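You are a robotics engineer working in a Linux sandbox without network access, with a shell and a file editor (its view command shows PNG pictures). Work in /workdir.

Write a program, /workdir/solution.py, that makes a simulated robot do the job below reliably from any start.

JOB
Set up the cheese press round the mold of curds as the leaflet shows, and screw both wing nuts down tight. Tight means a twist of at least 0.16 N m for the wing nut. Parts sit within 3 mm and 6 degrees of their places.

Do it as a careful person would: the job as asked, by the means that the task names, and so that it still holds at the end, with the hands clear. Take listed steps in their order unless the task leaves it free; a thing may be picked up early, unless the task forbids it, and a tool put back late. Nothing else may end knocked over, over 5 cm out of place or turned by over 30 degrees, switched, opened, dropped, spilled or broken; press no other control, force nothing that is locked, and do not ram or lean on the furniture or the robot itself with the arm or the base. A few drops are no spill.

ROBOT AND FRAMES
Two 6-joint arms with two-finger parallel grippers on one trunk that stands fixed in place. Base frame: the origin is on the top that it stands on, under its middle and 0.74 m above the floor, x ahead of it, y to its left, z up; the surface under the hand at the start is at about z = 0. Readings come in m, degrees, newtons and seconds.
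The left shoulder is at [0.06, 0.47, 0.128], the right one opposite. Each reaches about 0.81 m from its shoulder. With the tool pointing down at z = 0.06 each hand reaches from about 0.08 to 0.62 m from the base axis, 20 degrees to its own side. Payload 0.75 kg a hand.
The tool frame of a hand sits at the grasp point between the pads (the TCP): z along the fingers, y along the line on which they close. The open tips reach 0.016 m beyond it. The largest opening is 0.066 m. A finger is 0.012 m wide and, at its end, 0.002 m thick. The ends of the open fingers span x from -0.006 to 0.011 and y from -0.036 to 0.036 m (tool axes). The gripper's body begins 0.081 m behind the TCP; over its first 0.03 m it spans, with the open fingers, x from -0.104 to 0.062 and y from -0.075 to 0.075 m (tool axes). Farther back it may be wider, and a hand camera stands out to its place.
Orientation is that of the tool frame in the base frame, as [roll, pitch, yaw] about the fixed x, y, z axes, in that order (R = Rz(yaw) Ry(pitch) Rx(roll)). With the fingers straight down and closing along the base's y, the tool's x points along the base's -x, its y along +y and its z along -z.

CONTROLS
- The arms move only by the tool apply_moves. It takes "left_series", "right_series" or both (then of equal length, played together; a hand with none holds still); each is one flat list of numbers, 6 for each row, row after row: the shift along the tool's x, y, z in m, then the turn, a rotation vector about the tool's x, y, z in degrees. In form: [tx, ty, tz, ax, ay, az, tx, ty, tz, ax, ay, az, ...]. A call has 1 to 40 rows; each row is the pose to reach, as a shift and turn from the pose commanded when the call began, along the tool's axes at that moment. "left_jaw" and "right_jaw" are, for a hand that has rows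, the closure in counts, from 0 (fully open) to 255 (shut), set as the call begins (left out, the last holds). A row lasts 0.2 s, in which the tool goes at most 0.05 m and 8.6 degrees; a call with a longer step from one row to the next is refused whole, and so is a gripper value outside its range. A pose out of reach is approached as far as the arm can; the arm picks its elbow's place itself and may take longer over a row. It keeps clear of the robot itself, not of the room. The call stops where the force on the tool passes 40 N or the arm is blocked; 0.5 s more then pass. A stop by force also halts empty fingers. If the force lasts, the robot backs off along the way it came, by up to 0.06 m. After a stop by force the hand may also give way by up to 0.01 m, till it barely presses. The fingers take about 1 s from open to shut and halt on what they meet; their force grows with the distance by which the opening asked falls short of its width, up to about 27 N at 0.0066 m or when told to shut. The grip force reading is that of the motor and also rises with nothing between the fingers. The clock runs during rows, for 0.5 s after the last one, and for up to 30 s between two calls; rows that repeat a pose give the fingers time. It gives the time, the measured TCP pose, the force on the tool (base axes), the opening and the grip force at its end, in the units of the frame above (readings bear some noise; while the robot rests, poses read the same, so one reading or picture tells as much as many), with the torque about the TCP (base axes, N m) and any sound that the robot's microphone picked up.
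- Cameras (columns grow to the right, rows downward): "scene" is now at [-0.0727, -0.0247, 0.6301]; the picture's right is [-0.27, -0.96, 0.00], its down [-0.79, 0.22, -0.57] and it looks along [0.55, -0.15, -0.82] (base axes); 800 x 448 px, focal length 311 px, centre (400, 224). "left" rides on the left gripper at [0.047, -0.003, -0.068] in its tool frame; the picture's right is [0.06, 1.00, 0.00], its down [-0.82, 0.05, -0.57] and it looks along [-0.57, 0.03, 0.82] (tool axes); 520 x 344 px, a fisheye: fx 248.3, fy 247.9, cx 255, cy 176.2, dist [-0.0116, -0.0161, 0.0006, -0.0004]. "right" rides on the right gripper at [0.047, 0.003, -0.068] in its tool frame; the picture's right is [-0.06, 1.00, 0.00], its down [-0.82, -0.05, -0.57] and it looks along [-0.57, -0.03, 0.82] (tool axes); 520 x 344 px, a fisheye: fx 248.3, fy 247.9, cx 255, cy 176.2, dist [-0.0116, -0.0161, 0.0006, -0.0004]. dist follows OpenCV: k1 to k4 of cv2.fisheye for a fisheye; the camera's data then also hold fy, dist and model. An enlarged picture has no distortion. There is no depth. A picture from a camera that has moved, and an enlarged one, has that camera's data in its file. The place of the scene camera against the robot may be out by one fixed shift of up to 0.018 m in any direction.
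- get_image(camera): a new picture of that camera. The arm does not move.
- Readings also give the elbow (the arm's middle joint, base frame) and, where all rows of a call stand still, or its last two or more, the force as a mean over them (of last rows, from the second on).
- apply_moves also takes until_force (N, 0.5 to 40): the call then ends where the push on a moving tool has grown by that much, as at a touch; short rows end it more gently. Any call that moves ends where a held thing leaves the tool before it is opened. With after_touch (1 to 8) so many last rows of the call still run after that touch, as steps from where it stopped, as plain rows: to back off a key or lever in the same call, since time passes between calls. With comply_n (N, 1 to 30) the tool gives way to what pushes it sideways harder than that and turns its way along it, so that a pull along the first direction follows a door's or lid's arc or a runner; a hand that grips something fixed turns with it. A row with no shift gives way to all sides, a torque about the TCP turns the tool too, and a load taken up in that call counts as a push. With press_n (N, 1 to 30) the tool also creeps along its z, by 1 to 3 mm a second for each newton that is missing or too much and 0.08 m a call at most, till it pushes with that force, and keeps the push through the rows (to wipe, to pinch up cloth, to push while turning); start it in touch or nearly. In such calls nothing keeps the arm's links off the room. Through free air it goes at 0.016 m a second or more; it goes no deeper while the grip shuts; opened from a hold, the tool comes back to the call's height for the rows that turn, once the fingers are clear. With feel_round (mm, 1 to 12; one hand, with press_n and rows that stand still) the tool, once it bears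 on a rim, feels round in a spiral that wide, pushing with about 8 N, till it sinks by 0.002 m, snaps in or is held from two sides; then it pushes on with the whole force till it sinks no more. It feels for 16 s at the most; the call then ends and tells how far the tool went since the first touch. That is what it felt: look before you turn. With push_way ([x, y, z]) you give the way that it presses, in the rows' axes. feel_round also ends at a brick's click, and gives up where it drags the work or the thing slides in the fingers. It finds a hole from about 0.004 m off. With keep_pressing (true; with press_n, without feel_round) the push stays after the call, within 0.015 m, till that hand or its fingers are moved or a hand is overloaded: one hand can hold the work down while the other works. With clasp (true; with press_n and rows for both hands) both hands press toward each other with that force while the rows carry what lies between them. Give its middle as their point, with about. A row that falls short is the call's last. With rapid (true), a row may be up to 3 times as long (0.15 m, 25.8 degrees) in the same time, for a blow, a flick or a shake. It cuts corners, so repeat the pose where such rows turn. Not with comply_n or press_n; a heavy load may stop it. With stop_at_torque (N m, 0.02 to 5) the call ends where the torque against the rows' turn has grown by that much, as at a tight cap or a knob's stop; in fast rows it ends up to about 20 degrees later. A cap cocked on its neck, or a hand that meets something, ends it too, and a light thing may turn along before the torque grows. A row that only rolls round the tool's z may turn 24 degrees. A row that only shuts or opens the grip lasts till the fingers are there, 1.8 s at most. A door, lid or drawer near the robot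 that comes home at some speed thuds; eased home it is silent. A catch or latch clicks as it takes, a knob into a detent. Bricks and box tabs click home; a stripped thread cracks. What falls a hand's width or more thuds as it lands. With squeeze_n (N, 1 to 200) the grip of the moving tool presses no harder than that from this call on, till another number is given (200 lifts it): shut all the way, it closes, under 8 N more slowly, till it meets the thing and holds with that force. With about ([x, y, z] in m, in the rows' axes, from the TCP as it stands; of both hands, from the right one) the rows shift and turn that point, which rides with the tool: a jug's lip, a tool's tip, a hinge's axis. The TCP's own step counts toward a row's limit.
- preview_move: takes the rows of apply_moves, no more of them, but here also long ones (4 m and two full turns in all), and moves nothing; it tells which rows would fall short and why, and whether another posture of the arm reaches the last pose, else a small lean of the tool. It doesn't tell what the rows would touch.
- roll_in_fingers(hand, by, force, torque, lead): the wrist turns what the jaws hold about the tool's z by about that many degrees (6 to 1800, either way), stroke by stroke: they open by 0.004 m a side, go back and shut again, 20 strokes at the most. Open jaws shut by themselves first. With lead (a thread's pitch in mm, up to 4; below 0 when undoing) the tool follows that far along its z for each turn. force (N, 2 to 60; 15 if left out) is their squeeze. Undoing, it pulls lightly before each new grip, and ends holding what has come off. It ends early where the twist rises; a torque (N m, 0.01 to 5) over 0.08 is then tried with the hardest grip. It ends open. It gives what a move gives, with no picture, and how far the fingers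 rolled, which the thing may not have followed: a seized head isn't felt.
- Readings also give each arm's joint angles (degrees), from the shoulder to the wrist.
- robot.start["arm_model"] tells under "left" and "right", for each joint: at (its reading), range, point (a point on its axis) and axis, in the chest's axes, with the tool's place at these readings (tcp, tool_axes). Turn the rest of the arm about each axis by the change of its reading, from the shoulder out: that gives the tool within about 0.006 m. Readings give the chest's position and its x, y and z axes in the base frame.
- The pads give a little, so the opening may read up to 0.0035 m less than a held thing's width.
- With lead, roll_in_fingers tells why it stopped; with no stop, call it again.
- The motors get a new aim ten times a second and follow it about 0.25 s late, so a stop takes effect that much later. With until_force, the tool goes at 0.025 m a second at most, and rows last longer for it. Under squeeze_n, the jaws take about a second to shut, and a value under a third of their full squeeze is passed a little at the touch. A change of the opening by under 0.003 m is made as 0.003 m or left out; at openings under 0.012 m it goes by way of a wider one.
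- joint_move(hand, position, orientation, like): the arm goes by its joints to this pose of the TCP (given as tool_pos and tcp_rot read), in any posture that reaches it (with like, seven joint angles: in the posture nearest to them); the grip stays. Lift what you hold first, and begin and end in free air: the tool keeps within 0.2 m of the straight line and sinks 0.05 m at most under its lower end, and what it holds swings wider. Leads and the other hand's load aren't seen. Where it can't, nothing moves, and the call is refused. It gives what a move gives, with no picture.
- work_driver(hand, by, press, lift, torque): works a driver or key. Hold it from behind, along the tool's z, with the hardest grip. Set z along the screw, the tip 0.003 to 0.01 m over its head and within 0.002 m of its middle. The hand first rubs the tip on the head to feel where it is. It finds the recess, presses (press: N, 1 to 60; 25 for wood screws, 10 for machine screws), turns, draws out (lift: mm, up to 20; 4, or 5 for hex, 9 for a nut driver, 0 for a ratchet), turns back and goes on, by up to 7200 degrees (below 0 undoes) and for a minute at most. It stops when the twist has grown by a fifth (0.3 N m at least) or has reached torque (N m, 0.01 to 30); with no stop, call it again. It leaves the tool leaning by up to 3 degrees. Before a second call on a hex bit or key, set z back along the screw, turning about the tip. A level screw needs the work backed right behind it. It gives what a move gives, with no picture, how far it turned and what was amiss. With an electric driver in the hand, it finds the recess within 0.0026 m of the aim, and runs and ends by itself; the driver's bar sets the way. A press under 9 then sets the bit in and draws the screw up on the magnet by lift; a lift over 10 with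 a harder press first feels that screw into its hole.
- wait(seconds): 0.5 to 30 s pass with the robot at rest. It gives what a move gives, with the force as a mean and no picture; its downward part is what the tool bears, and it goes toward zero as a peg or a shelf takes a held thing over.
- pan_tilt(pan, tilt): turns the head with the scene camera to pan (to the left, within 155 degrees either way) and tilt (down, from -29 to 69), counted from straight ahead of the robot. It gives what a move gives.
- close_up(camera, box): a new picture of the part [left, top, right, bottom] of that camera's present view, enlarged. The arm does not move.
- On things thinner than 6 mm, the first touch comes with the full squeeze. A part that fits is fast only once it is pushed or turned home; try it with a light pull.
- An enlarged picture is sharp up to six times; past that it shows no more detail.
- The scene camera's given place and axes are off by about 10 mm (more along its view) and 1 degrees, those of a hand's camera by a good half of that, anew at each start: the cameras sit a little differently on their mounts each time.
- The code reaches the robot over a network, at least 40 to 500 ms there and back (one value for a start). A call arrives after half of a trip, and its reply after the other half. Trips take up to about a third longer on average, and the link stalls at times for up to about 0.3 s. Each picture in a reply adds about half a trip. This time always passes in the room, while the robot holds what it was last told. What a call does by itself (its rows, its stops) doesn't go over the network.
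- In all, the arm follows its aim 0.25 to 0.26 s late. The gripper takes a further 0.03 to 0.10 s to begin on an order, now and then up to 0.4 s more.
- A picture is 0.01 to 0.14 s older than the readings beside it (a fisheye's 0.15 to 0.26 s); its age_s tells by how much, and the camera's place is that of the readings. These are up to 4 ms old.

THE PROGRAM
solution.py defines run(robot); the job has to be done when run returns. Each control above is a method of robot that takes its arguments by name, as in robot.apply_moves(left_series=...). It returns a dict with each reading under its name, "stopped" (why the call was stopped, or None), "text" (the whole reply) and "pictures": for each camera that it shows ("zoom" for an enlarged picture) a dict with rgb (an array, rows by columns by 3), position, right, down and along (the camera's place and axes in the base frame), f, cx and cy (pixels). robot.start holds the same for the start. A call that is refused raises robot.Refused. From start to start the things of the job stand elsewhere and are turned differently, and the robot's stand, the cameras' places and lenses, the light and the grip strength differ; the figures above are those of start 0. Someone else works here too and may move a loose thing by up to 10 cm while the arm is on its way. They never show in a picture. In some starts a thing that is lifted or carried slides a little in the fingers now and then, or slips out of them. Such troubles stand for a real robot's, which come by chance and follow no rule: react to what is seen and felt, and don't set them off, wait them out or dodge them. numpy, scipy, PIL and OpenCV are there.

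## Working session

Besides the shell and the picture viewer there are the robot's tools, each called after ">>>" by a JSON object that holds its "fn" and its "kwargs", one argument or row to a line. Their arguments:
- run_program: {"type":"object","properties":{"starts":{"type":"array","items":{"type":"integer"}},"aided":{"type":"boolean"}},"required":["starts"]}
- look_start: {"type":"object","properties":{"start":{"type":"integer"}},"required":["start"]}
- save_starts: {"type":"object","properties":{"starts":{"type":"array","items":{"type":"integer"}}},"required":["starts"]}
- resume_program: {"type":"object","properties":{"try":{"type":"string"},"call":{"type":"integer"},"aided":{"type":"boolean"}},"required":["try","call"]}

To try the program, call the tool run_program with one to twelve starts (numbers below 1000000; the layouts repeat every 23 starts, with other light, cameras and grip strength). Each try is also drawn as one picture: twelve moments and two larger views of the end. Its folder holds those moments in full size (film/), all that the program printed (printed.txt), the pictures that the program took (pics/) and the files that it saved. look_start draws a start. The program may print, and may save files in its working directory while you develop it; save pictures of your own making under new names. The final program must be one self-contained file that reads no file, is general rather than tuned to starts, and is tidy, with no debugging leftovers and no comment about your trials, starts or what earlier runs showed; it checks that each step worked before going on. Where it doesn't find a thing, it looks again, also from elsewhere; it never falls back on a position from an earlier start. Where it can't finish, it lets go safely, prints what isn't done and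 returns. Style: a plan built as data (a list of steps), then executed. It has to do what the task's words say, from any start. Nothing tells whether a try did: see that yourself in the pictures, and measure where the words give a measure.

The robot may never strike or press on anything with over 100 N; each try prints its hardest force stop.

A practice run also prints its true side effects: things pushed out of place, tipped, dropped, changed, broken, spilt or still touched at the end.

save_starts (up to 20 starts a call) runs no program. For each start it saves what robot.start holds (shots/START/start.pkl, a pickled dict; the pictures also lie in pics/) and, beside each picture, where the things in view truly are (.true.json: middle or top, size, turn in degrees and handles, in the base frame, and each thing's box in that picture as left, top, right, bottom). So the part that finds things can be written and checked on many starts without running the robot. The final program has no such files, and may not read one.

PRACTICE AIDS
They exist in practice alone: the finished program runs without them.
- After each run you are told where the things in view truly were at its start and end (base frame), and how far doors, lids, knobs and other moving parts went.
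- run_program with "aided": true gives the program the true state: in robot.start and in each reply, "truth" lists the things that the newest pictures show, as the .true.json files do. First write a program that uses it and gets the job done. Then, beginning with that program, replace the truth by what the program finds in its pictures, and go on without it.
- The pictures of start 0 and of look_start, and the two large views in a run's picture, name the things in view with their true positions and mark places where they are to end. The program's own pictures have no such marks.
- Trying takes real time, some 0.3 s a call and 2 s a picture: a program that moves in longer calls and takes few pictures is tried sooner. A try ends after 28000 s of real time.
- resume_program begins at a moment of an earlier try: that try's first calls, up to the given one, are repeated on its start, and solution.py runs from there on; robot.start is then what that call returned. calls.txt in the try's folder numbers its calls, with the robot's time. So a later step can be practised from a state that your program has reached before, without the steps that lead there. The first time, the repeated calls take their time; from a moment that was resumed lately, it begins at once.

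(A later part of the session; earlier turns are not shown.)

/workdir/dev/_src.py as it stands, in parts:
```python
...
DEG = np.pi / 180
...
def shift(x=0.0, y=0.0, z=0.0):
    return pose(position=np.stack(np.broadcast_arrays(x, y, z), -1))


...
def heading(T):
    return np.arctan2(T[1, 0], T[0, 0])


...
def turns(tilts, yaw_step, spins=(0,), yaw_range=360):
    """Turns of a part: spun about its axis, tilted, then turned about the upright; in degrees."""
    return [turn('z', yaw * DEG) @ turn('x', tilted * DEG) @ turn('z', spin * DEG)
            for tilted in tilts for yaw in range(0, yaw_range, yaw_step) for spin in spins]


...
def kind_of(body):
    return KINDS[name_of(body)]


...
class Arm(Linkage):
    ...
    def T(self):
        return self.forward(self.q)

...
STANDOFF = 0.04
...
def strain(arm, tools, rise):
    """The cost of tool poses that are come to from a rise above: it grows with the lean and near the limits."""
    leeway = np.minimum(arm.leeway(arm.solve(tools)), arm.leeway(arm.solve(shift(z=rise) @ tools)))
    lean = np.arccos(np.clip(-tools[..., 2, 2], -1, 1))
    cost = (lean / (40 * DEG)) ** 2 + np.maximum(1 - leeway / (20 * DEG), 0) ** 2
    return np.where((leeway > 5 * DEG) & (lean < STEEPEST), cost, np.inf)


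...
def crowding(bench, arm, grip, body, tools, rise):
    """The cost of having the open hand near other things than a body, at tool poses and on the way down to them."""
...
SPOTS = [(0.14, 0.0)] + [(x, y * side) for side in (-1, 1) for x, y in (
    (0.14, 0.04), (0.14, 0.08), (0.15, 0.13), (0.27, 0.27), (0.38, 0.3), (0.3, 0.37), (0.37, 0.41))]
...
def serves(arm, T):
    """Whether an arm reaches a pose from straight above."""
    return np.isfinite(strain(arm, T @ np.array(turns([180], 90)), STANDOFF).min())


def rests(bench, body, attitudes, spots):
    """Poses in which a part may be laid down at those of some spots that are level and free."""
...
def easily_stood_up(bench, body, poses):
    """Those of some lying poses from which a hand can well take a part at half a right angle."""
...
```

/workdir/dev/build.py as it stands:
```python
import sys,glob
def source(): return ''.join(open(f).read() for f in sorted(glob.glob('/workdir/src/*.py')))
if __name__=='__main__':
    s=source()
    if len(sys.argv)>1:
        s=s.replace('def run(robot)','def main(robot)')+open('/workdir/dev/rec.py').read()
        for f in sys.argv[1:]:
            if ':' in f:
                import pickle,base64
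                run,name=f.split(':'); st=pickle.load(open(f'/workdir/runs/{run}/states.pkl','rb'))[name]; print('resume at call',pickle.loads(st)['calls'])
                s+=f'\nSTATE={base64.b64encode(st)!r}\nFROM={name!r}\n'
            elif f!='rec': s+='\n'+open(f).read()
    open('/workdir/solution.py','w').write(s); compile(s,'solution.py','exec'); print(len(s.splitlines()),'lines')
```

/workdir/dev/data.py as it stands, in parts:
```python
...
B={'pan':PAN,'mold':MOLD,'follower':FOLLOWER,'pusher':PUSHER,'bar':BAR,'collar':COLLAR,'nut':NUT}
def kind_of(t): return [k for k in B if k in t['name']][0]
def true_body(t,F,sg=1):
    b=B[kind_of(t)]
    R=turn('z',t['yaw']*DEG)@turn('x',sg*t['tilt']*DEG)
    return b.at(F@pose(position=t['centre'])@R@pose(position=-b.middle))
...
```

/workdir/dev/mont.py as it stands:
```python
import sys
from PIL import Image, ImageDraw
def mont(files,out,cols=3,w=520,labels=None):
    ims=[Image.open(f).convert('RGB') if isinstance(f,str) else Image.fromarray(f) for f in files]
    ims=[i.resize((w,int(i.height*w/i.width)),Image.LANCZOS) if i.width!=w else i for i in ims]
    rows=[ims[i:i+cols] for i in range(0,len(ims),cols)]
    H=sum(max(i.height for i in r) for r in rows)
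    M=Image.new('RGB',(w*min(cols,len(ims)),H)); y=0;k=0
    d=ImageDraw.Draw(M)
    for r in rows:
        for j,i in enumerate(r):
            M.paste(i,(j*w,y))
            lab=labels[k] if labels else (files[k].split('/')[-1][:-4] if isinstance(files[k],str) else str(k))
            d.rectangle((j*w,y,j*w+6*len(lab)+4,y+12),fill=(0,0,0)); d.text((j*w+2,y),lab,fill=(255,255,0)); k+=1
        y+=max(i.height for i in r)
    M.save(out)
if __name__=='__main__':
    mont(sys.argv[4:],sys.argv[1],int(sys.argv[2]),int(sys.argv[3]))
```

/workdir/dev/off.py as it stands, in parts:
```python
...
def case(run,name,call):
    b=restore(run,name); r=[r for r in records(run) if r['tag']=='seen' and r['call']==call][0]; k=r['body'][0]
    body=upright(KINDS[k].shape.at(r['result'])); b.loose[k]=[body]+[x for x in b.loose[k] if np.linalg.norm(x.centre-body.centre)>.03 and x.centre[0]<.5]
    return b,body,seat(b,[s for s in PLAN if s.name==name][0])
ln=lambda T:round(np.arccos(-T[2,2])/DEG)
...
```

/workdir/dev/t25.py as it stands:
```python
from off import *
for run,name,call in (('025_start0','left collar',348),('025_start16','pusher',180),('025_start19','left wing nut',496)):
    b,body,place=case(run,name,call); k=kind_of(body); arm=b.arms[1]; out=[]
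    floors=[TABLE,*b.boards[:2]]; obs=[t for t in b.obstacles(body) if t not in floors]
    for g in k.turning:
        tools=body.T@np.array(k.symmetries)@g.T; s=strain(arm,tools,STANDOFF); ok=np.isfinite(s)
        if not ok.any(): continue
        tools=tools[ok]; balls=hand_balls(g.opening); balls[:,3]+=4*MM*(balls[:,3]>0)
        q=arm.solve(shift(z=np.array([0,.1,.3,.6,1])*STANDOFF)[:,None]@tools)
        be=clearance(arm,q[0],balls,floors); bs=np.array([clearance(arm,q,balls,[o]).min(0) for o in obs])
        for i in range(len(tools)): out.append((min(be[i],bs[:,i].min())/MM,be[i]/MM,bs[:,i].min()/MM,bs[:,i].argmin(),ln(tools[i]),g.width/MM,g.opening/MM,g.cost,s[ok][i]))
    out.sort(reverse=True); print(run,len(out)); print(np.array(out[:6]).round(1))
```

```bash
cd /workdir; cat dev/lib.py dev/rec.py; sed -i 's/def kind_of(t)/def tkind(t)/; s/B\[kind_of(t)\]/B[tkind(t)]/' dev/data.py; cd dev; time python3 t25.py
```

```text
import sys,pickle,json,glob,time
sys.path.insert(0,'/workdir/dev')
import build
exec(compile(build.source(),'/workdir/dev/_src.py','exec'))
open('/workdir/dev/_src.py','w').write(build.source())
from PIL import Image
from mont import mont
np.set_printoptions(precision=2,suppress=True,linewidth=170)
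U6=np.array([MM]*3+[DEG]*3)
class Fake:
    """kinematic stand-in"""
    class Refused(Exception): pass
    def __init__(s,n):
        s.start=pickle.load(open(f'/workdir/shots/{n}/start.pkl','rb')); s.r=dict(s.start); s.calls=0
    def apply_moves(s,**k):
        s.calls+=1
        for h in('left','right'):
            if h+'_series' in k:
                r=np.array(k[h+'_series'][-6:]); R=Rotation.from_euler('xyz',s.r[h+'_tcp_rot'],degrees=True)
                s.r[h+'_tool_pos']=s.r[h+'_tool_pos']+R.apply(r[:3]); s.r[h+'_tcp_rot']=(R*Rotation.from_rotvec(r[3:],degrees=True)).as_euler('xyz',degrees=True)
        return dict(s.r)
def pic(f):
    p=json.load(open(f[:-4]+'.json')); p['rgb']=np.array(Image.open(f).convert('RGB')); return p
def draw(view,bodies,others=(),k=1,col=(0,255,0),sp=3):
    im=cv2.resize(np.clip(view.rgb,0,255).astype(np.uint8),None,fx=k,fy=k,interpolation=cv2.INTER_CUBIC)
    for b in bodies:
        P,_=b.outline(view.eye,sp/view.scale(b.centre),[o for o in others if o is not b])
        for u in (view.project(P)+0.5)*k-0.5:
            if abs(u).max()<5000: cv2.circle(im,tuple(np.round(u*16).astype(int).tolist()),10,col,-1,cv2.LINE_AA,4)
    return im


# ---- dev recorder
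import pickle, time as _time, traceback
class Rec:
    def __init__(s, robot):
        s._r = robot; s.start = robot.start; s.Refused = robot.Refused; s.log = [('start', {}, robot.start)]
    def __getattr__(s, name):
        def f(**kw):
            try:
                r = getattr(s._r, name)(**kw)
            except s.Refused as e:
                s.log.append((name, kw, {'refused': str(e)})); raise
            s.log.append((name, kw, r)); return r
        return f
    def save(s):
        out = []
        for n, k, r in s.log:
            r = dict(r)
            r['pictures'] = {c: {**p, 'rgb': cv2.imencode('.jpg', np.asarray(p['rgb']), [1, 96])[1] if False else None} for c, p in r.get('pictures', {}).items()}
            out.append((n, k, r))
        pickle.dump(out, open('log.pkl', 'wb'))
def run(robot):
    np.set_printoptions(precision=2, suppress=True, linewidth=170)
    rec = Rec(robot)
    try:
        main(rec)
    except Exception:
        print(traceback.format_exc())
    finally:
        rec.save()
025_start0 1032
[[ 5.8  5.8 22.5  0.  21.  22.  30.   1.   0.7]
 [ 5.8  5.8 22.5  0.  21.  22.  30.   1.   0.7]
 [ 5.8  5.8 22.8  0.  21.  22.  36.   0.4  0.7]
 [ 5.8  5.8 22.8  0.  21.  22.  36.   0.4  0.7]
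 [ 5.6  5.6 23.1  0.  28.  22.  36.   0.4  0.7]
 [ 5.6  5.6 23.1  0.  28.  22.  36.   0.4  0.7]]
025_start16 368
[[ 9.   9.  10.6  1.   9.  42.  52.   0.6  0. ]
 [ 8.8  8.8 10.6  1.   9.  42.  58.   0.   0. ]
 [ 8.5  9.8  8.5  1.   3.  42.  52.   0.6  0. ]
 [ 8.4  8.4 13.5  1.  16.  42.  52.   0.6  0.2]
 [ 8.2  8.2 10.9  1.  16.  42.  58.   0.   0.2]
 [ 8.   9.6  8.   1.   3.  42.  58.   0.   0. ]]
025_start19 176
[[-1.1 -1.1 21.9  0.  39.  13.  19.   0.6  1.3]
 [-1.1 -1.1 21.9  0.  39.  13.  19.   0.6  1.3]
 [-1.2 -1.2 21.9  0.  39.  13.  19.   0.6  1.3]
 [-1.2 -1.2 21.9  0.  39.  13.  19.   0.6  1.3]
 [-1.2 -1.2 21.9  0.  39.  13.  23.   0.2  1.3]
 [-1.2 -1.2 21.9  0.  39.  13.  23.   0.2  1.3]]
real	0m3.829s
user	0m3.941s
sys	0m0.052s
```

```bash
cd /workdir; for s in 0 16 19; do echo == $s; wc -l runs/025_start$s/printed.txt; done; cat runs/025_start19/printed.txt | cut -c1-190 | head -170
```

```text
== 0
125 runs/025_start0/printed.txt
== 16
210 runs/025_start16/printed.txt
== 19
176 runs/025_start19/printed.txt
[0] STEP calibrating the arms t 0.0
[29] calib left 9 0.30 [-0.89  0.15  0.14  1.19  0.25 -0.22]
[31] calib left 10 0.27 [-0.9   0.16  0.15  1.19  0.23 -0.22]
[52] calib right 9 0.34 [-0.9  -0.12 -0.34  0.92  0.67 -0.05]
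[54] calib right 10 0.33 [-0.9  -0.1  -0.36  0.92  0.68 -0.04]
[56] STEP finding the parts t 121.7
[59] found 2 views 12 s {'pan': [[194, 288, 21]], 'mold': [[454, 389, 52]], 'follower': [[322, -195, 25]], 'pusher': [[262, -428, 21]], 'bar': [[437, -256, 20]], 'collar': [[186, -286, 17], 
[59] STEP drip pan t 121.7
[63]  seen pan 0.81 [193.45 287.72  21.38] tilt 0.2 roll -0 err [ 0.34 -0.37  0.38]
[63]  move left cost 0.87 width 3 open 17 gripcost 0.0 lean 0 0 to [300.02  47.16  33.  ] 0 0.9 s
[71]   held pan 0.54 [-0.2 -0.1  0.8 -0.1  0.1 -3.5] gap 3.0 err [0.32 0.57 0.71]
[75]   held pan 0.73 [ 0.2 -0.1  0.2  1.  -0.3 -1.1] gap 2.4 err [ 0.61  0.72 -0.75]
[84]   lowered [299.5  47.4  50.6] -> [300.3  46.4  33.1] left 0.1 [0.4, -1.2, 6.6] err [ 0.35  0.13 -0.  ]
[91]  seen pan 0.77 [300.34  46.27  44.05] tilt 0.1 roll -0 err [0.33 0.11 0.05]
[91] STEP mold t 193.2
[96]  seen mold 0.77 [453.87 388.52  52.29] tilt 0.2 roll -0 err [-0.12 -0.32 -0.71]
[96]  move left cost 0.16 width 3 open 17 gripcost 0.0 lean 0 0 to [300.32  46.39  37.  ] 0 0.1 s
[104]   held mold 0.76 [ 0.2  0.6  0.5  0.2 -0.2 -3.7] gap 2.7 err [ 0.3  -0.06 -0.32]
[109]   held mold 0.75 [-0.1 -0.2  0.2 -0.1  0.1 -0.1] gap 2.7 err [ 0.32 -0.2   0.31]
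[116]   lowered [300.7  45.8  47.5] -> [300.   46.1  36.9] left -0.1 [0.5, -0.7, 0.5] err [-0.05 -0.21 -0.61]
[123]  seen mold 0.80 [300.38  45.87  79.35] tilt 0.4 roll 0 err [ 0.37 -0.29 -0.65]
[123] STEP follower t 248.2
[129]  seen follower 0.85 [ 320.34 -194.39   26.34] tilt 0.5 roll -0 err [-0.57  0.65  0.34]
[129]  move right cost 0.57 width 25 open 39 gripcost 0.0 lean 15 15 to [300.12  45.86  89.  ] 0 0.1 s
[139]   held follower 0.91 [ 1.   0.2  0.4 -0.6 -1.   0.1] gap 24.9 err [ 0.61 -0.52 -0.32]
[143]   held follower 0.90 [-0.3 -0.2  0.7 -0.3  0.  -0.3] gap 24.9 err [ 0.63 -0.35 -0.22]
[158]   lowered [300.5  46.2 125.4] -> [301.3  46.9  88. ] left 9.0 [0.4, 1.8, 8.1] err [ 0.21  0.66 -0.47]
[165]  seen follower 0.75 [300.57  46.6  104.13] tilt 1.1 roll -1 err [-0.44  0.46 -0.87]
[165] STEP pusher t 324.1
[169]  seen pusher 0.85 [ 261.53 -428.33   19.81] tilt 89.5 roll -14 err [-0.36  0.2  -1.19]
[169]  no move 0.0
[169]  move right cost 3.34 width 42 open 58 gripcost 0.0 lean 45 45 to [140.22 -80.22   0.  ] 0 0.3 s
[177]   held pusher 0.89 [ 0.4  0.3 -0.3 -0.7 -0.9  0. ] gap 40.5 err [-1.06  0.58 -1.11]
[181]   held pusher 0.73 [ 0.6 -0.2 -0.2 -0.6 -1.7  0.9] gap 40.5 err [-0.09  0.17  0.19]
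[186]   lowered [140.  -79.7   4.7] -> [140.5 -78.7   4.1] left 4.1 [1.5, -4.0, 12.4] err [-1.45  0.98  2.87]
[188]   held pusher 0.71 [ 2.8  0.3  1.8  0.6  0.2 -1.3] gap 40.2 err [-0.29  0.52  0.07]
[191]   lowered [139.7 -80.    3.6] -> [139.3 -78.6   0.5] left 0.5 [1.0, -3.1, 8.2] err [-0.75  1.    0.2 ]
[198]  seen pusher 0.79 [139.92 -78.89  24.22] tilt 0.6 roll 1 err [ 0.    0.57 -0.78]
[198]  move left cost 0.32 width 42 open 58 gripcost 0.0 lean 1 0 to [300.8   46.83  97.64] 0 0.1 s
[211]   held pusher 0.81 [-0.   1.1  0.2 -0.1  0.3  0.3] gap 40.2 err [ 0.88  0.86 -1.93]
[214]   held pusher 0.83 [ 0.1  0.1 -0.1 -0.2  0.2  0. ] gap 40.2 err [-0.05 -0.21 -1.03]
[228]   lowered [300.2  46.3 123.5] -> [301.6  45.8  97.8] left 0.2 [1.7, -2.5, 12.5] err [ 0.7   0.05 -1.43]
[235]  seen pusher 0.92 [302.01  45.26 123.1 ] tilt 0.3 roll -0 err [ 0.01  0.12 -0.9 ]
[235] STEP cross bar t 453.0
[240]  seen bar 0.88 [ 436.46 -256.53   19.06] tilt 0.1 roll -0 err [-0.92  0.51 -0.94]
[240]  move right cost 1.95 width 36 open 52 gripcost 0.2 lean 20 20 to [300.02  47.16 147.64] 0 0.2 s
[248]   held bar 0.97 [-0.1 -0.2  0.1  0.3 -0.   0.1] gap 35.4 err [-0.24  0.34 -1.25]
[251]   held bar 0.93 [-3.2  0.   1.6  0.6  0.6  0.3] gap 35.4 err [ 0.4  -2.17 -0.7 ]
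[260]   lowered [300.3  47.2 194. ] -> [301.1  48.9 189.6] left 42.0 [0.4, -1.7, 14.5] err [-0.03 -1.5  -1.37]
[262]   held bar 0.96 [ 0.1  0.  -0.2 -0.1 -0.6  0.1] gap 35.4 err [-0.15 -2.52 -0.98]
[268]   align 6 calls [0.8 1.  0.8 0.1 0.1 0.1]
[273]   lowered [300.7  48.4 195.8] -> [300.9  46.6 189. ] left 41.4 [1.4, -1.8, 13.5] err [-0.26 -1.71 -1.  ]
[275]   held bar 0.96 [ 0.  -0.  -0.   0.  -0.3 -0.1] gap 35.4 err [-0.11 -1.92 -1.22]
[281]   lowered [299.5  47.1 195. ] -> [300.1  48.1 189.4] left 41.8 [4.6, 8.4, 6.5] err [-0.11 -2.25 -1.57]
[283]   held bar 0.95 [ 0.1  0.  -0.1 -0.  -0.7  0. ] gap 35.4 err [ 0.42 -2.41 -1.38]
[303]   lowered [299.9  45.3 195.1] -> [300.5  46.3 148. ] left 0.4 [-2.1, -4.7, 10.1] err [ 0.4  -1.97 -0.95]
[310]  seen bar 0.82 [300.51  48.41 158.68] tilt 0.5 roll 0 err [ 0.49  0.25 -0.32]
[310] STEP right collar t 558.1
[314]  seen collar 0.91 [ 185.51 -285.63   16.3 ] tilt 0.3 roll 0 err [-0.61  0.24 -0.7 ]
[314]  move right cost 1.64 width 22 open 36 gripcost 0.4 lean 0 0 to [299.15 -52.84 167.64] 0 2.2 s
[322]   held collar 0.81 [-1.8  1.1  1.6 -0.8  3.2  0.2] gap 21.0 err [-1.05  0.48 -2.56]
[326]   held collar 0.80 [-0.1  0.1  0.   0.3  0.1 -0. ] gap 21.0 err [-0.67  0.39 -2.04]
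[338]   lowered [299.8 -52.7 194.6] -> [298.7 -52.3 165.5] left -2.1 [5.6, 8.3, 2.8] err [-1.48  0.55 -2.49]
[345]  seen collar 0.80 [299.36 -53.09 175.52] tilt 3.8 roll -1 err [ 0.21 -0.25 -0.48]
[345] STEP left collar t 618.9
[349]  seen collar 0.84 [ 175.35 -369.61   16.16] tilt 0.8 roll -0 err [-1.04  0.17 -0.84]
[349]  no move 0.1
[349]  move right cost 1.35 width 22 open 36 gripcost 0.4 lean 14 15 to [140.  -40.   -0.3] 0 0.7 s
[357]   held collar 0.87 [ 0.4  0.   0.5  0.  -0.2  0.1] gap 20.7 err [-1.03  0.1  -1.11]
[362]   held collar 0.86 [ 0.  -0.  -0.  -0.  -0.1 -0. ] gap 20.7 err [-0.1   0.22 -0.25]
[365]   lowered [140.4 -40.2   2.8] -> [140.4 -40.7  -0.5] left -0.2 [0.8, 1.9, 5.5] err [ 0.13 -0.25 -0.47]
[372]  seen collar 0.87 [140.29 -40.98   6.19] tilt 1.4 roll 1 err [ 0.04  0.48 -0.81]
[372]  move left cost 1.49 width 22 open 36 gripcost 0.4 lean 1 0 to [300.89 147.15 167.64] 0 1.8 s
[384]   held collar 0.78 [-1.4 -0.4  0.8 -0.2  2.1 -0. ] gap 21.0 err [ 0.84 -0.15 -1.42]
[387]   held collar 0.80 [ 0.1 -0.   0.   0.  -0.1  0. ] gap 21.0 err [ 0.73 -0.31 -1.59]
[398]   lowered [300.9 147.3 195.5] -> [301.3 147.2 167.8] left 0.2 [4.7, -5.4, 2.8] err [ 0.38  0.03 -2.18]
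[405]  seen collar 0.89 [300.77 147.46 175.68] tilt 0.7 roll 0 err [-0.11  0.31 -0.32]
[405] STEP right wing nut t 731.8
[410]  seen nut 0.75 [ 223.84 -206.41   18.39] tilt 90.1 roll 19 err [-0.97 -0.21 -0.61]
[410]  no move 0.0
[410]  no move 0.5
[410]  move right cost 0.62 width 13 open 23 gripcost 0.2 lean 9 10 to [149.96 -74.25   9.  ] 90 0.5 s
[418]   held nut 0.79 [ 0.8  1.2  0.5 -0.7  3.8 -0.2] gap 12.6 err [-0.98 -0.94 -1.48]
[420]   held nut 0.82 [ 0.3 -0.1  2.6 -0.8 -5.7 -1.8] gap 12.6 err [ 0.42 -0.5  -3.72]
[423]   lowered [149.7 -74.1  12.2] -> [150.9 -73.9   9.1] left 0.1 [0.5, 0.9, 1.8] err [ 0.01 -0.15 -3.88]
[430]  seen nut 0.76 [141.58 -80.99   8.63] tilt 90.1 roll -19 err [-0.32  0.48 -0.37]
[430]  no move 0.0
[430]  move right cost 3.68 width 41 open 55 gripcost 0.3 lean 45 45 to [ 380.  -300.     9.8] 0 0.5 s
[440] SETBACK the fingers missed the part ['main', 'persist', 'mount', 'take']
Setback with right wing nut: the fingers missed the part
[445] found 2 views 2 s {'nut': [[156, -69, 11], [224, -401, 19]]}
[449]  seen nut 0.78 [155.84 -68.95  11.67] tilt 0.6 roll 0 err [-0.17 -0.35  0.67]
[449]  move right cost 0.46 width 18 open 32 gripcost 0.0 lean 1 0 to [299.15 -52.84 191.  ] 0 0.0 s
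[457]   held nut 0.80 [-0.7  0.7  2.1 -0.1 -1.1  0.1] gap 16.8 err [ 0.12  1.03 -1.83]
[460]   held nut 0.76 [-0.5 -0.2 -0.  -1.1  2.  -0.4] gap 16.8 err [-0.43  0.36 -1.23]
[466]   lowered [299.1 -52.7 194.2] -> [299.2 -52.9 188.4] left 2.4 [-2.7, -4.6, 9.7] err [-0.02 -0.22 -2.14]
[472]   thread False dz 7.3 [-1.3 -3.9 -2.5] gap 15.6 err [0.19 0.47 2.15]
[474]   held nut 0.60 [-1.1  0.1  4.3 -1.   1.8  1.7] gap 15.6 err [-0.79  1.79 -2.62]
[482]   lowered [299.2 -52.6 196.2] -> [298.5 -51.5 187.9] left 1.9 [-1.4, -1.3, 8.5] err [-0.73  1.17 -2.61]
[485]   thread True dz -1.5 [ -3.5  -5.2 -16. ] gap 15.6 err [ 0.69 -1.09 -3.28]
[492]  seen nut 0.78 [298.83 -52.68 200.6 ] tilt 0.4 roll 0 err [-0.32  0.16 -0.4 ]
[492] STEP left wing nut t 903.5
[496]  seen nut 0.79 [ 229.16 -410.02    8.42] tilt 89.5 roll 19 err [-0.88  0.23 -0.58]
[496]  no move 0.0
[496]  no move 0.5
[496]  no move 0.6
[496] SETBACK no grip is free ['main', 'persist', 'mount', 'next_move']
Setback with left wing nut: no grip is free
[501] found 2 views 1 s {'nut': [[520, -47, 9]]}
[505]  seen nut 0.35 [531.1  -57.89  30.94] tilt 96.2 roll -5 err [ 231.95   -5.05 -170.06]
[509] found 2 views 1 s {'nut': [[521, -24, 9]]}
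[513]  seen nut 0.44 [536.84 -26.22  14.39] tilt 86.0 roll 12 err [ 237.69   26.62 -186.61]
[513]  no move 0.0
[513]  no move 0.1
[513]  no move 0.5
[513] SETBACK no grip is free ['main', 'persist', 'mount', 'next_move']
Setback with left wing nut: no grip is free
[518] found 2 views 1 s {'nut': [[522, -8, 9]]}
[522]  seen nut 0.39 [540.63  14.29  -8.39] tilt 77.5 roll 27 err [ 241.48   67.13 -209.39]
[526] found 2 views 1 s {'nut': [[224, -401, 19]]}
[530]  seen nut 0.68 [ 228.94 -410.13    8.76] tilt 88.1 roll 20 err [-1.11  0.13 -0.24]
[530]  no move 0.0
[530]  no move 0.5
[530]  no move 0.6
[530] SETBACK no grip is free ['main', 'persist', 'mount', 'next_move']
Setback with left wing nut: no grip is free
[535] found 2 views 1 s {'nut': [[520, -47, 9]]}
[539]  seen nut 0.33 [528.86 -64.04  19.23] tilt 87.4 roll 6 err [ 229.71  -11.2  -181.77]
[543] found 2 views 1 s {'nut': [[522, -17, 9]]}
[547]  seen nut 0.42 [536.31 -15.81  14.81] tilt 82.6 roll 10 err [ 237.16   37.03 -186.19]
[547]  no move 0.0
[547]  no move 0.1
[547]  no move 0.4
[547] SETBACK no grip is free ['main', 'persist', 'mount', 'next_move']
Setback with left wing nut: no grip is free
[552] found 2 views 1 s {'nut': [[520, -46, 9]]}
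[558]  seen nut 0.40 [534.32 -57.96  17.93] tilt 81.1 roll 3 err [ 235.17   -5.12 -183.07]
[558]  no move 0.0
[558]  no move 0.1
[558]  move right cost 2.47 width 13 open 19 gripcost 0.6000000000000001 lean 16 10 to [ 368.89 -297.02   19.  ] 90 0.6 s
[570]   align 6 calls [-0.5  0.7 -0.6  0.   0.2  0. ]
[571] SETBACK the part has been moved ['persist', 'mount', 'take', 'check_unmoved']
[571]    err [ 235.17   -5.12 -183.07]
Setback with left wing nut: the part has been moved
[576] found 2 views 1 s {'nut': [[532, -65, 9]]}
[580]  seen nut 0.35 [533.06 -64.17   6.93] tilt 133.2 roll 4 err [ 233.91  -11.33 -194.07]
[584] found 2 views 1 s {'nut': [[224, -401, 19]]}
[588]  seen nut 0.79 [ 228.98 -409.9     8.18] tilt 91.0 roll 19 err [-1.07  0.35 -0.82]
[588]  no move 0.0
[588]  no move 0.5
[588]  no move 0.7
[588] SETBACK no grip is free ['main', 'persist', 'mount', 'next_move']
Setback with left wing nut: no grip is free
[593] found 2 views 1 s {'nut': [[532, -66, 9]]}
[597]  seen nut 0.34 [539.55 -67.7   23.27] tilt 86.1 roll 1 err [ 240.4   -14.86 -177.73]
[601] found 2 views 1 s {'nut': [[532, -65, 9]]}
[605]  seen nut 0.31 [547.98 -70.5    3.7 ] tilt 76.8 roll 37 err [ 248.83  -17.66 -197.3 ]
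[624] found 8 views 1 s {'nut': [[223, -392, 19]]}
[628]  seen nut 0.70 [ 229.56 -410.45    8.77] tilt 86.5 roll 22 err [-0.49 -0.19 -0.23]
[628]  no move 0.0
[628]  no move 0.5
[628]  no move 0.5
[628] SETBACK no grip is free ['main', 'persist', 'mount', 'next_move']
Setback with left wing nut: no grip is free
[633] found 2 views 1 s {'nut': [[532, -45, 9]]}
[637]  seen nut 0.38 [543.21 -58.93  29.76] tilt 79.9 roll -8 err [ 244.06   -6.09 -171.24]
[641] found 2 views 1 s {'nut': [[224, -401, 19]]}
[645]  seen nut 0.74 [ 229.1  -410.74    7.43] tilt 86.1 roll 19 err [-0.94 -0.49 -1.57]
[645]  no move 0.0
[645]  no move 0.5
```

```bash
cd /workdir; grep -n -B6 -A3 "no grip is free \[" runs/025_start0/printed.txt | head -30 | cut -c1-170; grep -n -B6 -A3 "no grip is free \[" runs/025_start16/printed.txt | head -60 | cut -c1-170; ls runs/025_start0 | grep -E "_34[0-9]_"; ls runs/025_start16 | grep -E "_18[0-9]_"; ls runs/025_start19 | grep -E "_49[0-9]_"
```

```text
66-[344]  seen collar 0.91 [ 299.69 -149.05  175.32] tilt 0.3 roll -0 err [-0.16 -0.09 -0.68]
67-[344] STEP left collar t 535.2
68-[348]  seen collar 0.82 [ 188.57 -469.28   11.41] tilt 32.1 roll 21 err [ 0.03 -0.01  0.41]
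69-[348]  no move 0.1
70-[348]  no move 2.4
71-[348]  no move 0.0
72:[348] SETBACK no grip is free ['main', 'persist', 'mount', 'next_move']
73-Setback with left collar: no grip is free
74-[353] found 2 views 5 s {'collar': [[556, 607, 12]], 'nut': [[164, -238, 9], [188, -342, 9]]}
75-[357]  seen collar 0.43 [556.36 609.26  29.63] tilt 94.7 roll -1 err [ 256.52  758.22 -146.37]
--
79-Setback with left collar: the part has been moved
80-[365] found 2 views 5 s {'collar': [[517, -208, 23]], 'nut': [[164, -238, 9], [188, -342, 9]]}
81-[369]  seen collar 0.87 [ 507.99 -198.5    -6.03] tilt 23.8 roll -4 err [ 208.15  -49.54 -182.03]
82-[369]  no move 1.1
83-[369]  no move 2.4
84-[369]  no move 0.0
85:[369] SETBACK no grip is free ['main', 'persist', 'mount', 'next_move']
86-Setback with left collar: no grip is free
87-[374] found 2 views 5 s {'collar': [[556, 608, 12]], 'nut': [[164, -238, 9], [188, -342, 9]]}
88-[378]  seen collar 0.57 [569.12 612.87  19.12] tilt 89.3 roll -6 err [ 269.27  761.83 -156.88]
--
93-Setback with left collar: the part has been moved
94-[387] found 2 views 4 s {'collar': [[517, -208, 23]], 'nut': [[164, -238, 9], [188, -342, 9]]}
95-[391]  seen collar 0.48 [ 499.4  -193.09   -7.64] tilt 95.8 roll 0 err [ 199.56  -44.14 -183.64]
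96-[391]  no move 0.0
97-[391]  no move 0.7
98-[391]  no move 0.0
99:[391] SETBACK no grip is free ['main', 'persist', 'mount', 'next_move']
100-Setback with left collar: no grip is free
30-[175]  seen follower 0.86 [302.86 -70.18 104.52] tilt 0.8 roll 1 err [ 0.32 -0.76 -0.48]
31-[175] STEP pusher t 308.8
32-[180]  seen pusher 0.89 [ 549.83 -419.84   21.48] tilt 89.6 roll 3 err [ 0.75 -0.68  0.48]
33-[180]  no move 0.0
34-[180]  no move 0.0
35-[180]  no move 0.0
36:[180] SETBACK no grip is free ['main', 'persist', 'mount', 'next_move']
37-Setback with pusher: no grip is free
38-[185] found 2 views 8 s {'pusher': [[548, -420, 21]], 'bar': [[348, -529, 10]], 'collar': [[147, -272, 7], [185, -315, 17]], 'nut': [[161, -401, 9]]}
39-[189]  seen pusher 0.89 [ 549.57 -419.73   21.22] tilt 90.4 roll 1 err [ 0.49 -0.56  0.22]
40-[189]  no move 0.0
41-[189]  no move 0.0
42-[189]  no move 0.0
43:[189] SETBACK no grip is free ['main', 'persist', 'mount', 'next_move']
44-Setback with pusher: no grip is free
45-[194] found 2 views 9 s {'pusher': [[569, -429, 21]], 'bar': [[347, -529, 10]], 'collar': [[147, -272, 7], [185, -315, 17]], 'nut': [[161, -401, 9]]}
46-[198]  seen pusher 0.82 [ 549.83 -419.74   21.42] tilt 88.5 roll -2 err [ 0.75 -0.58  0.42]
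47-[198]  no move 0.0
48-[198]  no move 0.0
49-[198]  no move 0.0
50:[198] SETBACK no grip is free ['main', 'persist', 'mount', 'next_move']
51-Setback with pusher: no grip is free
52-[203] found 2 views 9 s {'pusher': [[569, -429, 21]], 'bar': [[347, -529, 10]], 'collar': [[147, -272, 7], [185, -315, 17]], 'nut': [[161, -401, 9]]}
53-[207]  seen pusher 0.81 [ 549.34 -419.56   21.34] tilt 89.6 roll -7 err [ 0.26 -0.4   0.34]
54-[207]  no move 0.0
55-[207]  no move 0.0
56-[207]  no move 0.0
57:[207] SETBACK no grip is free ['main', 'persist', 'mount', 'next_move']
58-Setback with pusher: no grip is free
59-[212] found 2 views 9 s {'pusher': [[569, -429, 21]], 'bar': [[347, -529, 10]], 'collar': [[147, -272, 7], [185, -315, 17]], 'nut': [[161, -401, 9]]}
60-[216]  seen pusher 0.58 [ 572.16 -416.77   21.17] tilt 89.7 roll -0 err [23.08  2.39  0.17]
v045_344_seen_collar.jpg
v046_344_seen_collar.jpg
v047_348_seen_collar.jpg
v048_348_seen_collar.jpg
v019_180_seen_pusher.jpg
v020_180_seen_pusher.jpg
v021_185_survey.jpg
v022_185_survey.jpg
v023_189_seen_pusher.jpg
v024_189_seen_pusher.jpg
v068_492_seen_nut.jpg
v069_492_seen_nut.jpg
v070_496_seen_nut.jpg
v071_496_seen_nut.jpg
```

```bash
cd /workdir; python3 dev/mont.py /tmp/m.png 3 400 runs/025_start0/v04[78]_348* runs/025_start16/v019* runs/025_start16/v020* runs/025_start19/v07[01]_496*
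```

```text
(no output)
```

View /tmp/m.png

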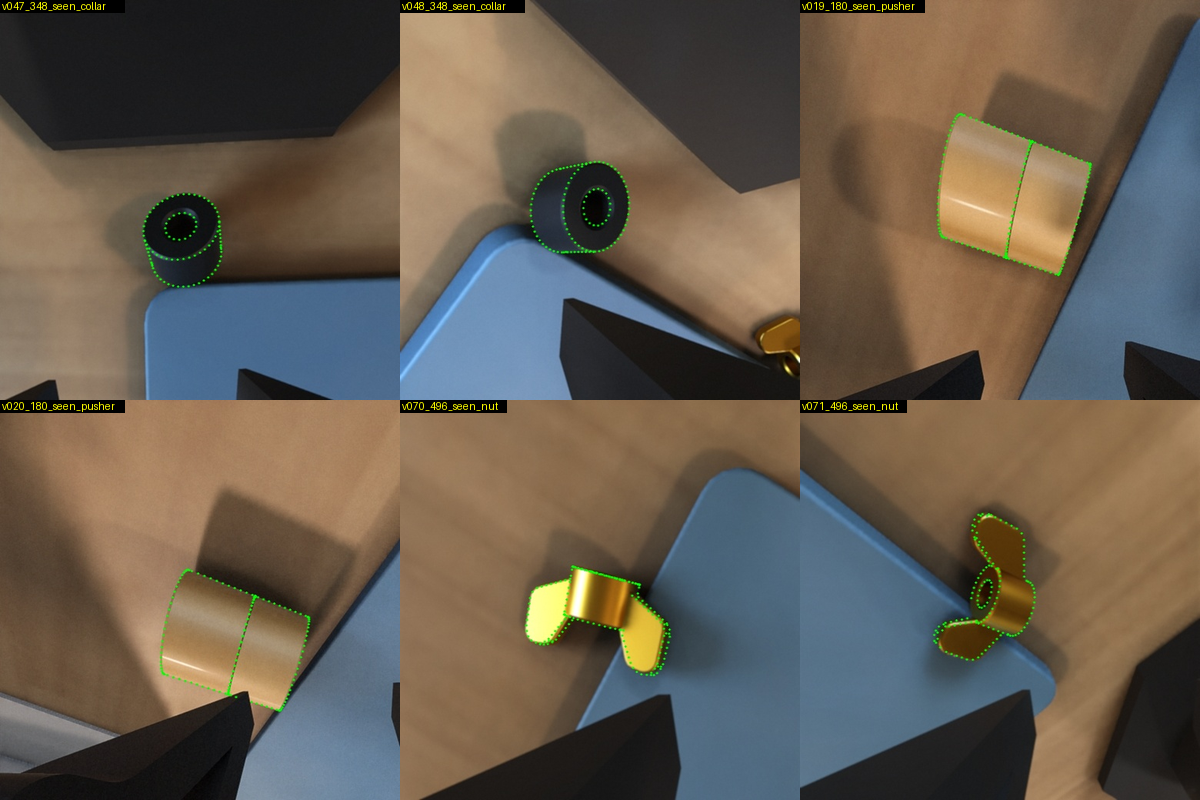

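```bash
cd /workdir/dev; cat > t26.py <<'E'
from off import *
for run,name,call in (('025_start0','left collar',348),('025_start16','pusher',180),('025_start19','left wing nut',496)):
    b,body,place=case(run,name,call); k=kind_of(body)
    arms = [arm for arm in b.arms if serves(arm, shift(z=0.01) @ place.poses[0])] or b.arms
    handy = [spot for spot in SPOTS if any(serves(arm, shift(*spot)) for arm in arms)]
    print(run,[a.side for a in arms],handy)
    r=rests(b, body, turns([0], 15), handy); print(' upright rests',np.unique(r[:,:2,3].round(3),axis=0).tolist())
    r=rests(b, body, turns([90], 15), SPOTS); print(' lying rests',len(r)//24, len(easily_stood_up(b,body,r)))
    print([(x.T[:2,3].round(3),round(heading(x.T)/DEG,1)) for x in b.boards[:2]], b.press[:2,3], b.failed_grips)
E
python3 t26.py
```

```text
025_start0 ['left'] [(0.14, 0.0), (0.14, -0.04), (0.14, -0.08), (0.14, 0.04), (0.14, 0.08), (0.15, 0.13), (0.27, 0.27), (0.38, 0.3), (0.3, 0.37), (0.37, 0.41)]
 upright rests [[0.14, -0.08], [0.14, -0.04], [0.14, 0.0], [0.14, 0.04], [0.14, 0.08], [0.15, 0.13], [0.27, 0.27], [0.3, 0.37], [0.37, 0.41], [0.38, 0.3]]
 lying rests 15 0
[(array([0.34, 0.3 ]), np.float64(4.0)), (array([ 0.36, -0.34]), np.float64(2.4))] [ 0.3  -0.05] []
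025_start16 ['right'] [(0.14, 0.0), (0.14, -0.04), (0.14, -0.08), (0.15, -0.13), (0.27, -0.27), (0.38, -0.3), (0.3, -0.37), (0.37, -0.41), (0.14, 0.04), (0.14, 0.08)]
 upright rests [[0.14, -0.08], [0.14, -0.04], [0.14, 0.0], [0.14, 0.04], [0.14, 0.08], [0.15, -0.13], [0.3, -0.37], [0.38, -0.3]]
 lying rests 10 0
[(array([0.34, 0.26]), np.float64(7.5)), (array([ 0.35, -0.38]), np.float64(-0.4))] [ 0.3  -0.07] []
025_start19 ['left'] [(0.14, 0.0), (0.14, -0.04), (0.14, -0.08), (0.14, 0.04), (0.14, 0.08), (0.15, 0.13), (0.27, 0.27), (0.38, 0.3), (0.3, 0.37), (0.37, 0.41)]
 upright rests [[0.14, -0.08], [0.14, -0.04], [0.14, 0.0], [0.14, 0.04], [0.14, 0.08], [0.15, 0.13], [0.27, 0.27], [0.3, 0.37], [0.37, 0.41], [0.38, 0.3]]
 lying rests 12 119
[(array([0.34, 0.33]), np.float64(-0.1)), (array([ 0.34, -0.26]), np.float64(1.3))] [0.3  0.05] []
```

```bash
cd /workdir; ls runs/025_start16/ | grep -v "^v[0-9]" ; ls runs/025_start16/film; python3 dev/mont.py /tmp/m.png 2 640 shots/16/pics/000_scene.png shots/19/pics/000_scene.png shots/0/pics/000_scene.png shots/12/pics/000_scene.png
```

```text
calls.txt
film
film.png
log.pkl
pics
printed.txt
solution.py
states.pkl
views.pkl
00_0s.png
01_33s.png
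02_94s.png
03_148s.png
04_239s.png
05_329s.png
06_551s.png
07_767s.png
08_949s.png
09_1116s.png
10_1381s.png
11_1547s.png
```

View /tmp/m.png

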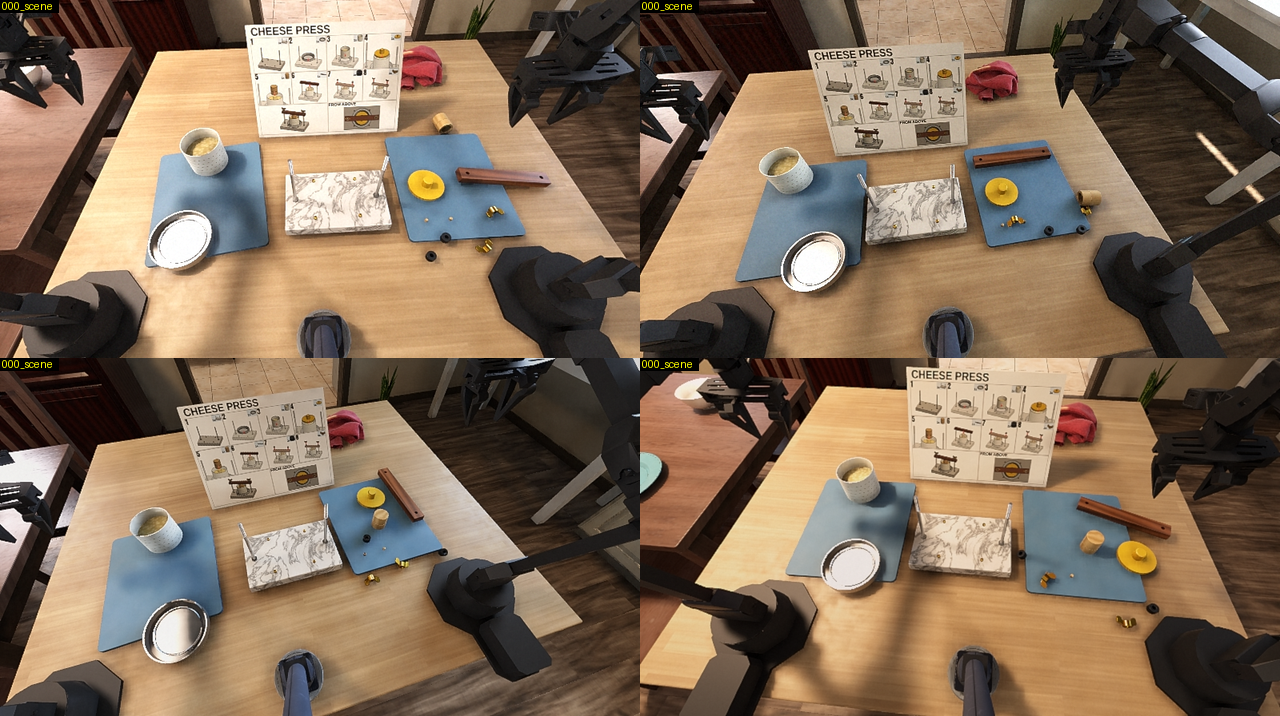

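```bash
cd /workdir/dev; cat > t26.py <<'E'
from off import *
b,body,place=case('025_start0','left collar',348); k=kind_of(body); arm=b.arms[1]
print(body.T[:3,:3], body.centre)
poses=rests(b, body, turns([0], 15), SPOTS)
for g in k.turning:
    S=body.T@np.array(k.symmetries); a=strain(arm,S@g.T,STANDOFF); bb=strain(arm,poses@g.T,.025)
    if np.isfinite(a).any() and np.isfinite(bb).any() and g.opening>.035:
        ok=np.isfinite(a); c=crowding(b,arm,g,body,(S@g.T)[ok],STANDOFF)
        ok2=np.isfinite(bb); c2=crowding(b,arm,g,body,(poses@g.T)[ok2],STANDOFF)
        print(round(g.cost,1),ln(g.T),ok.sum(),(a[ok]+c).min().round(2),ok2.sum(),(bb[ok2]+c2).min().round(2))
E
python3 t26.py; cat t21.py
```

```text
[[ 0.65  0.55 -0.53]
 [-0.67  0.74 -0.06]
 [ 0.36  0.39  0.85]] [ 0.19 -0.47  0.01]
0.0 60 7 inf 163 inf
0.0 52 4 1.4 166 inf
0.0 52 8 0.81 180 inf
0.0 60 14 0.83 177 inf
0.2 60 7 inf 162 inf
0.2 52 5 1.11 167 inf
0.2 52 9 0.74 180 inf
0.2 60 14 0.76 176 inf
0.4 60 8 1.37 162 inf
0.4 52 5 1.03 167 inf
0.4 52 9 0.71 179 inf
0.4 60 15 0.72 175 inf
# offline planning test: which moves would be made
from data import *
from t16 import white_of
import os
def bench_for(n):
    d=load(n); b=Bench(Fake(n)); b.press=d['press']; b.white=white_of(d); b.park=lambda *a:None
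    b.look=lambda P: d['left' if P[:,1].mean()>0 else 'right']
    f=f'/tmp/sv{n}.pkl'
    if not os.path.exists(f):
        b.survey(); pickle.dump(([x.T for x in b.boards],{k:[x.T for x in v] for k,v in b.loose.items()}),open(f,'wb'))
    Bs,L=pickle.load(open(f,'rb')); b.boards=[s.at(T) for s,T in zip((BOARD,BOARD,PEGS),Bs)]; b.loose={k:[KINDS[k].shape.at(T) for T in v] for k,v in L.items()}
    for a in b.arms: a.shoulder=d['F']@a.shoulder
    return b,d
if __name__=='__main__':
  for n in map(int,sys.argv[1:]):
    b,d=bench_for(n); out=[]; t0=time.time()
    ln=lambda T:round(np.arccos(-T[2,2])/DEG)
    for st in PLAN[:9]:
        body=b.loose[st.kind][0]; s=st.kind[:3]+':'; place=seat(b,st); b.forget(body)
        if st.kind=='nut':
            t=min((t for t in d['truth'] if 'nut' in t['name']),key=lambda t:np.linalg.norm(carry(d['F'],t['centre'])-body.centre))
            if t['tilt']>85 and t['tilt']<95:
                ax=unit(body.T[:3,2]*[1,1,0]); T=facing(body.centre,ax,np.cross(ax,UP))@turn('z',20*DEG*(t['foot_top_z'][1]-t['foot_top_z'][0]>.03))@shift(*-body.middle); body=body.at(T)
        low=min(th.distance(body.skin(.002)).min() for th in (TABLE,*b.boards[:2]))
        body=body.at(shift(z=-low)@body.T); b.loose[st.kind].insert(0,body)
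        for i in range(4):
            try: m=next_move(b,body,place)
            except Setback: s+='FAIL'; break
            s+=f"{m.arm.side[0].upper()}{ln(m.body.T@m.grip.T)}/{ln(m.goal@m.grip.T)}{'h' if abs(m.grip.width-.013)<1e-4 else 's' if m.grip.sink else ''}({m.cost:.1f})"
            b.forget(body); body=body.at(m.goal)
            if m.place is place: break
            s+='@%d,%d '%tuple(body.centre[:2]*100)
            b.loose[st.kind].insert(0,body)
        b.forget(body); b.mounted[st.name]=body.at(place.poses[0]); out.append(s)
    print(n,' | '.join(out),round(time.time()-t0),'s',flush=True)
```

```bash
cd /workdir/runs/025_start19; ls | grep held | tr '\n' ' '; python3 ../../dev/mont.py /tmp/m.png 3 520 v*_248_held* v*_251_held* v*_322_held* v*_326_held* v*_457_held* v*_460_held*
```

```text
v003_71_held_pan.jpg v004_75_held_pan.jpg v009_104_held_mold.jpg v010_109_held_mold.jpg v015_139_held_follower.jpg v016_143_held_follower.jpg v021_177_held_pusher.jpg v022_181_held_pusher.jpg v023_188_held_pusher.jpg v026_211_held_pusher.jpg v027_214_held_pusher.jpg v032_248_held_bar.jpg v033_251_held_bar.jpg v034_262_held_bar.jpg v035_275_held_bar.jpg v036_283_held_bar.jpg v041_322_held_collar.jpg v042_326_held_collar.jpg v047_357_held_collar.jpg v048_362_held_collar.jpg v051_384_held_collar.jpg v052_387_held_collar.jpg v057_418_held_nut.jpg v058_420_held_nut.jpg v065_457_held_nut.jpg v066_460_held_nut.jpg v067_474_held_nut.jpg 
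```

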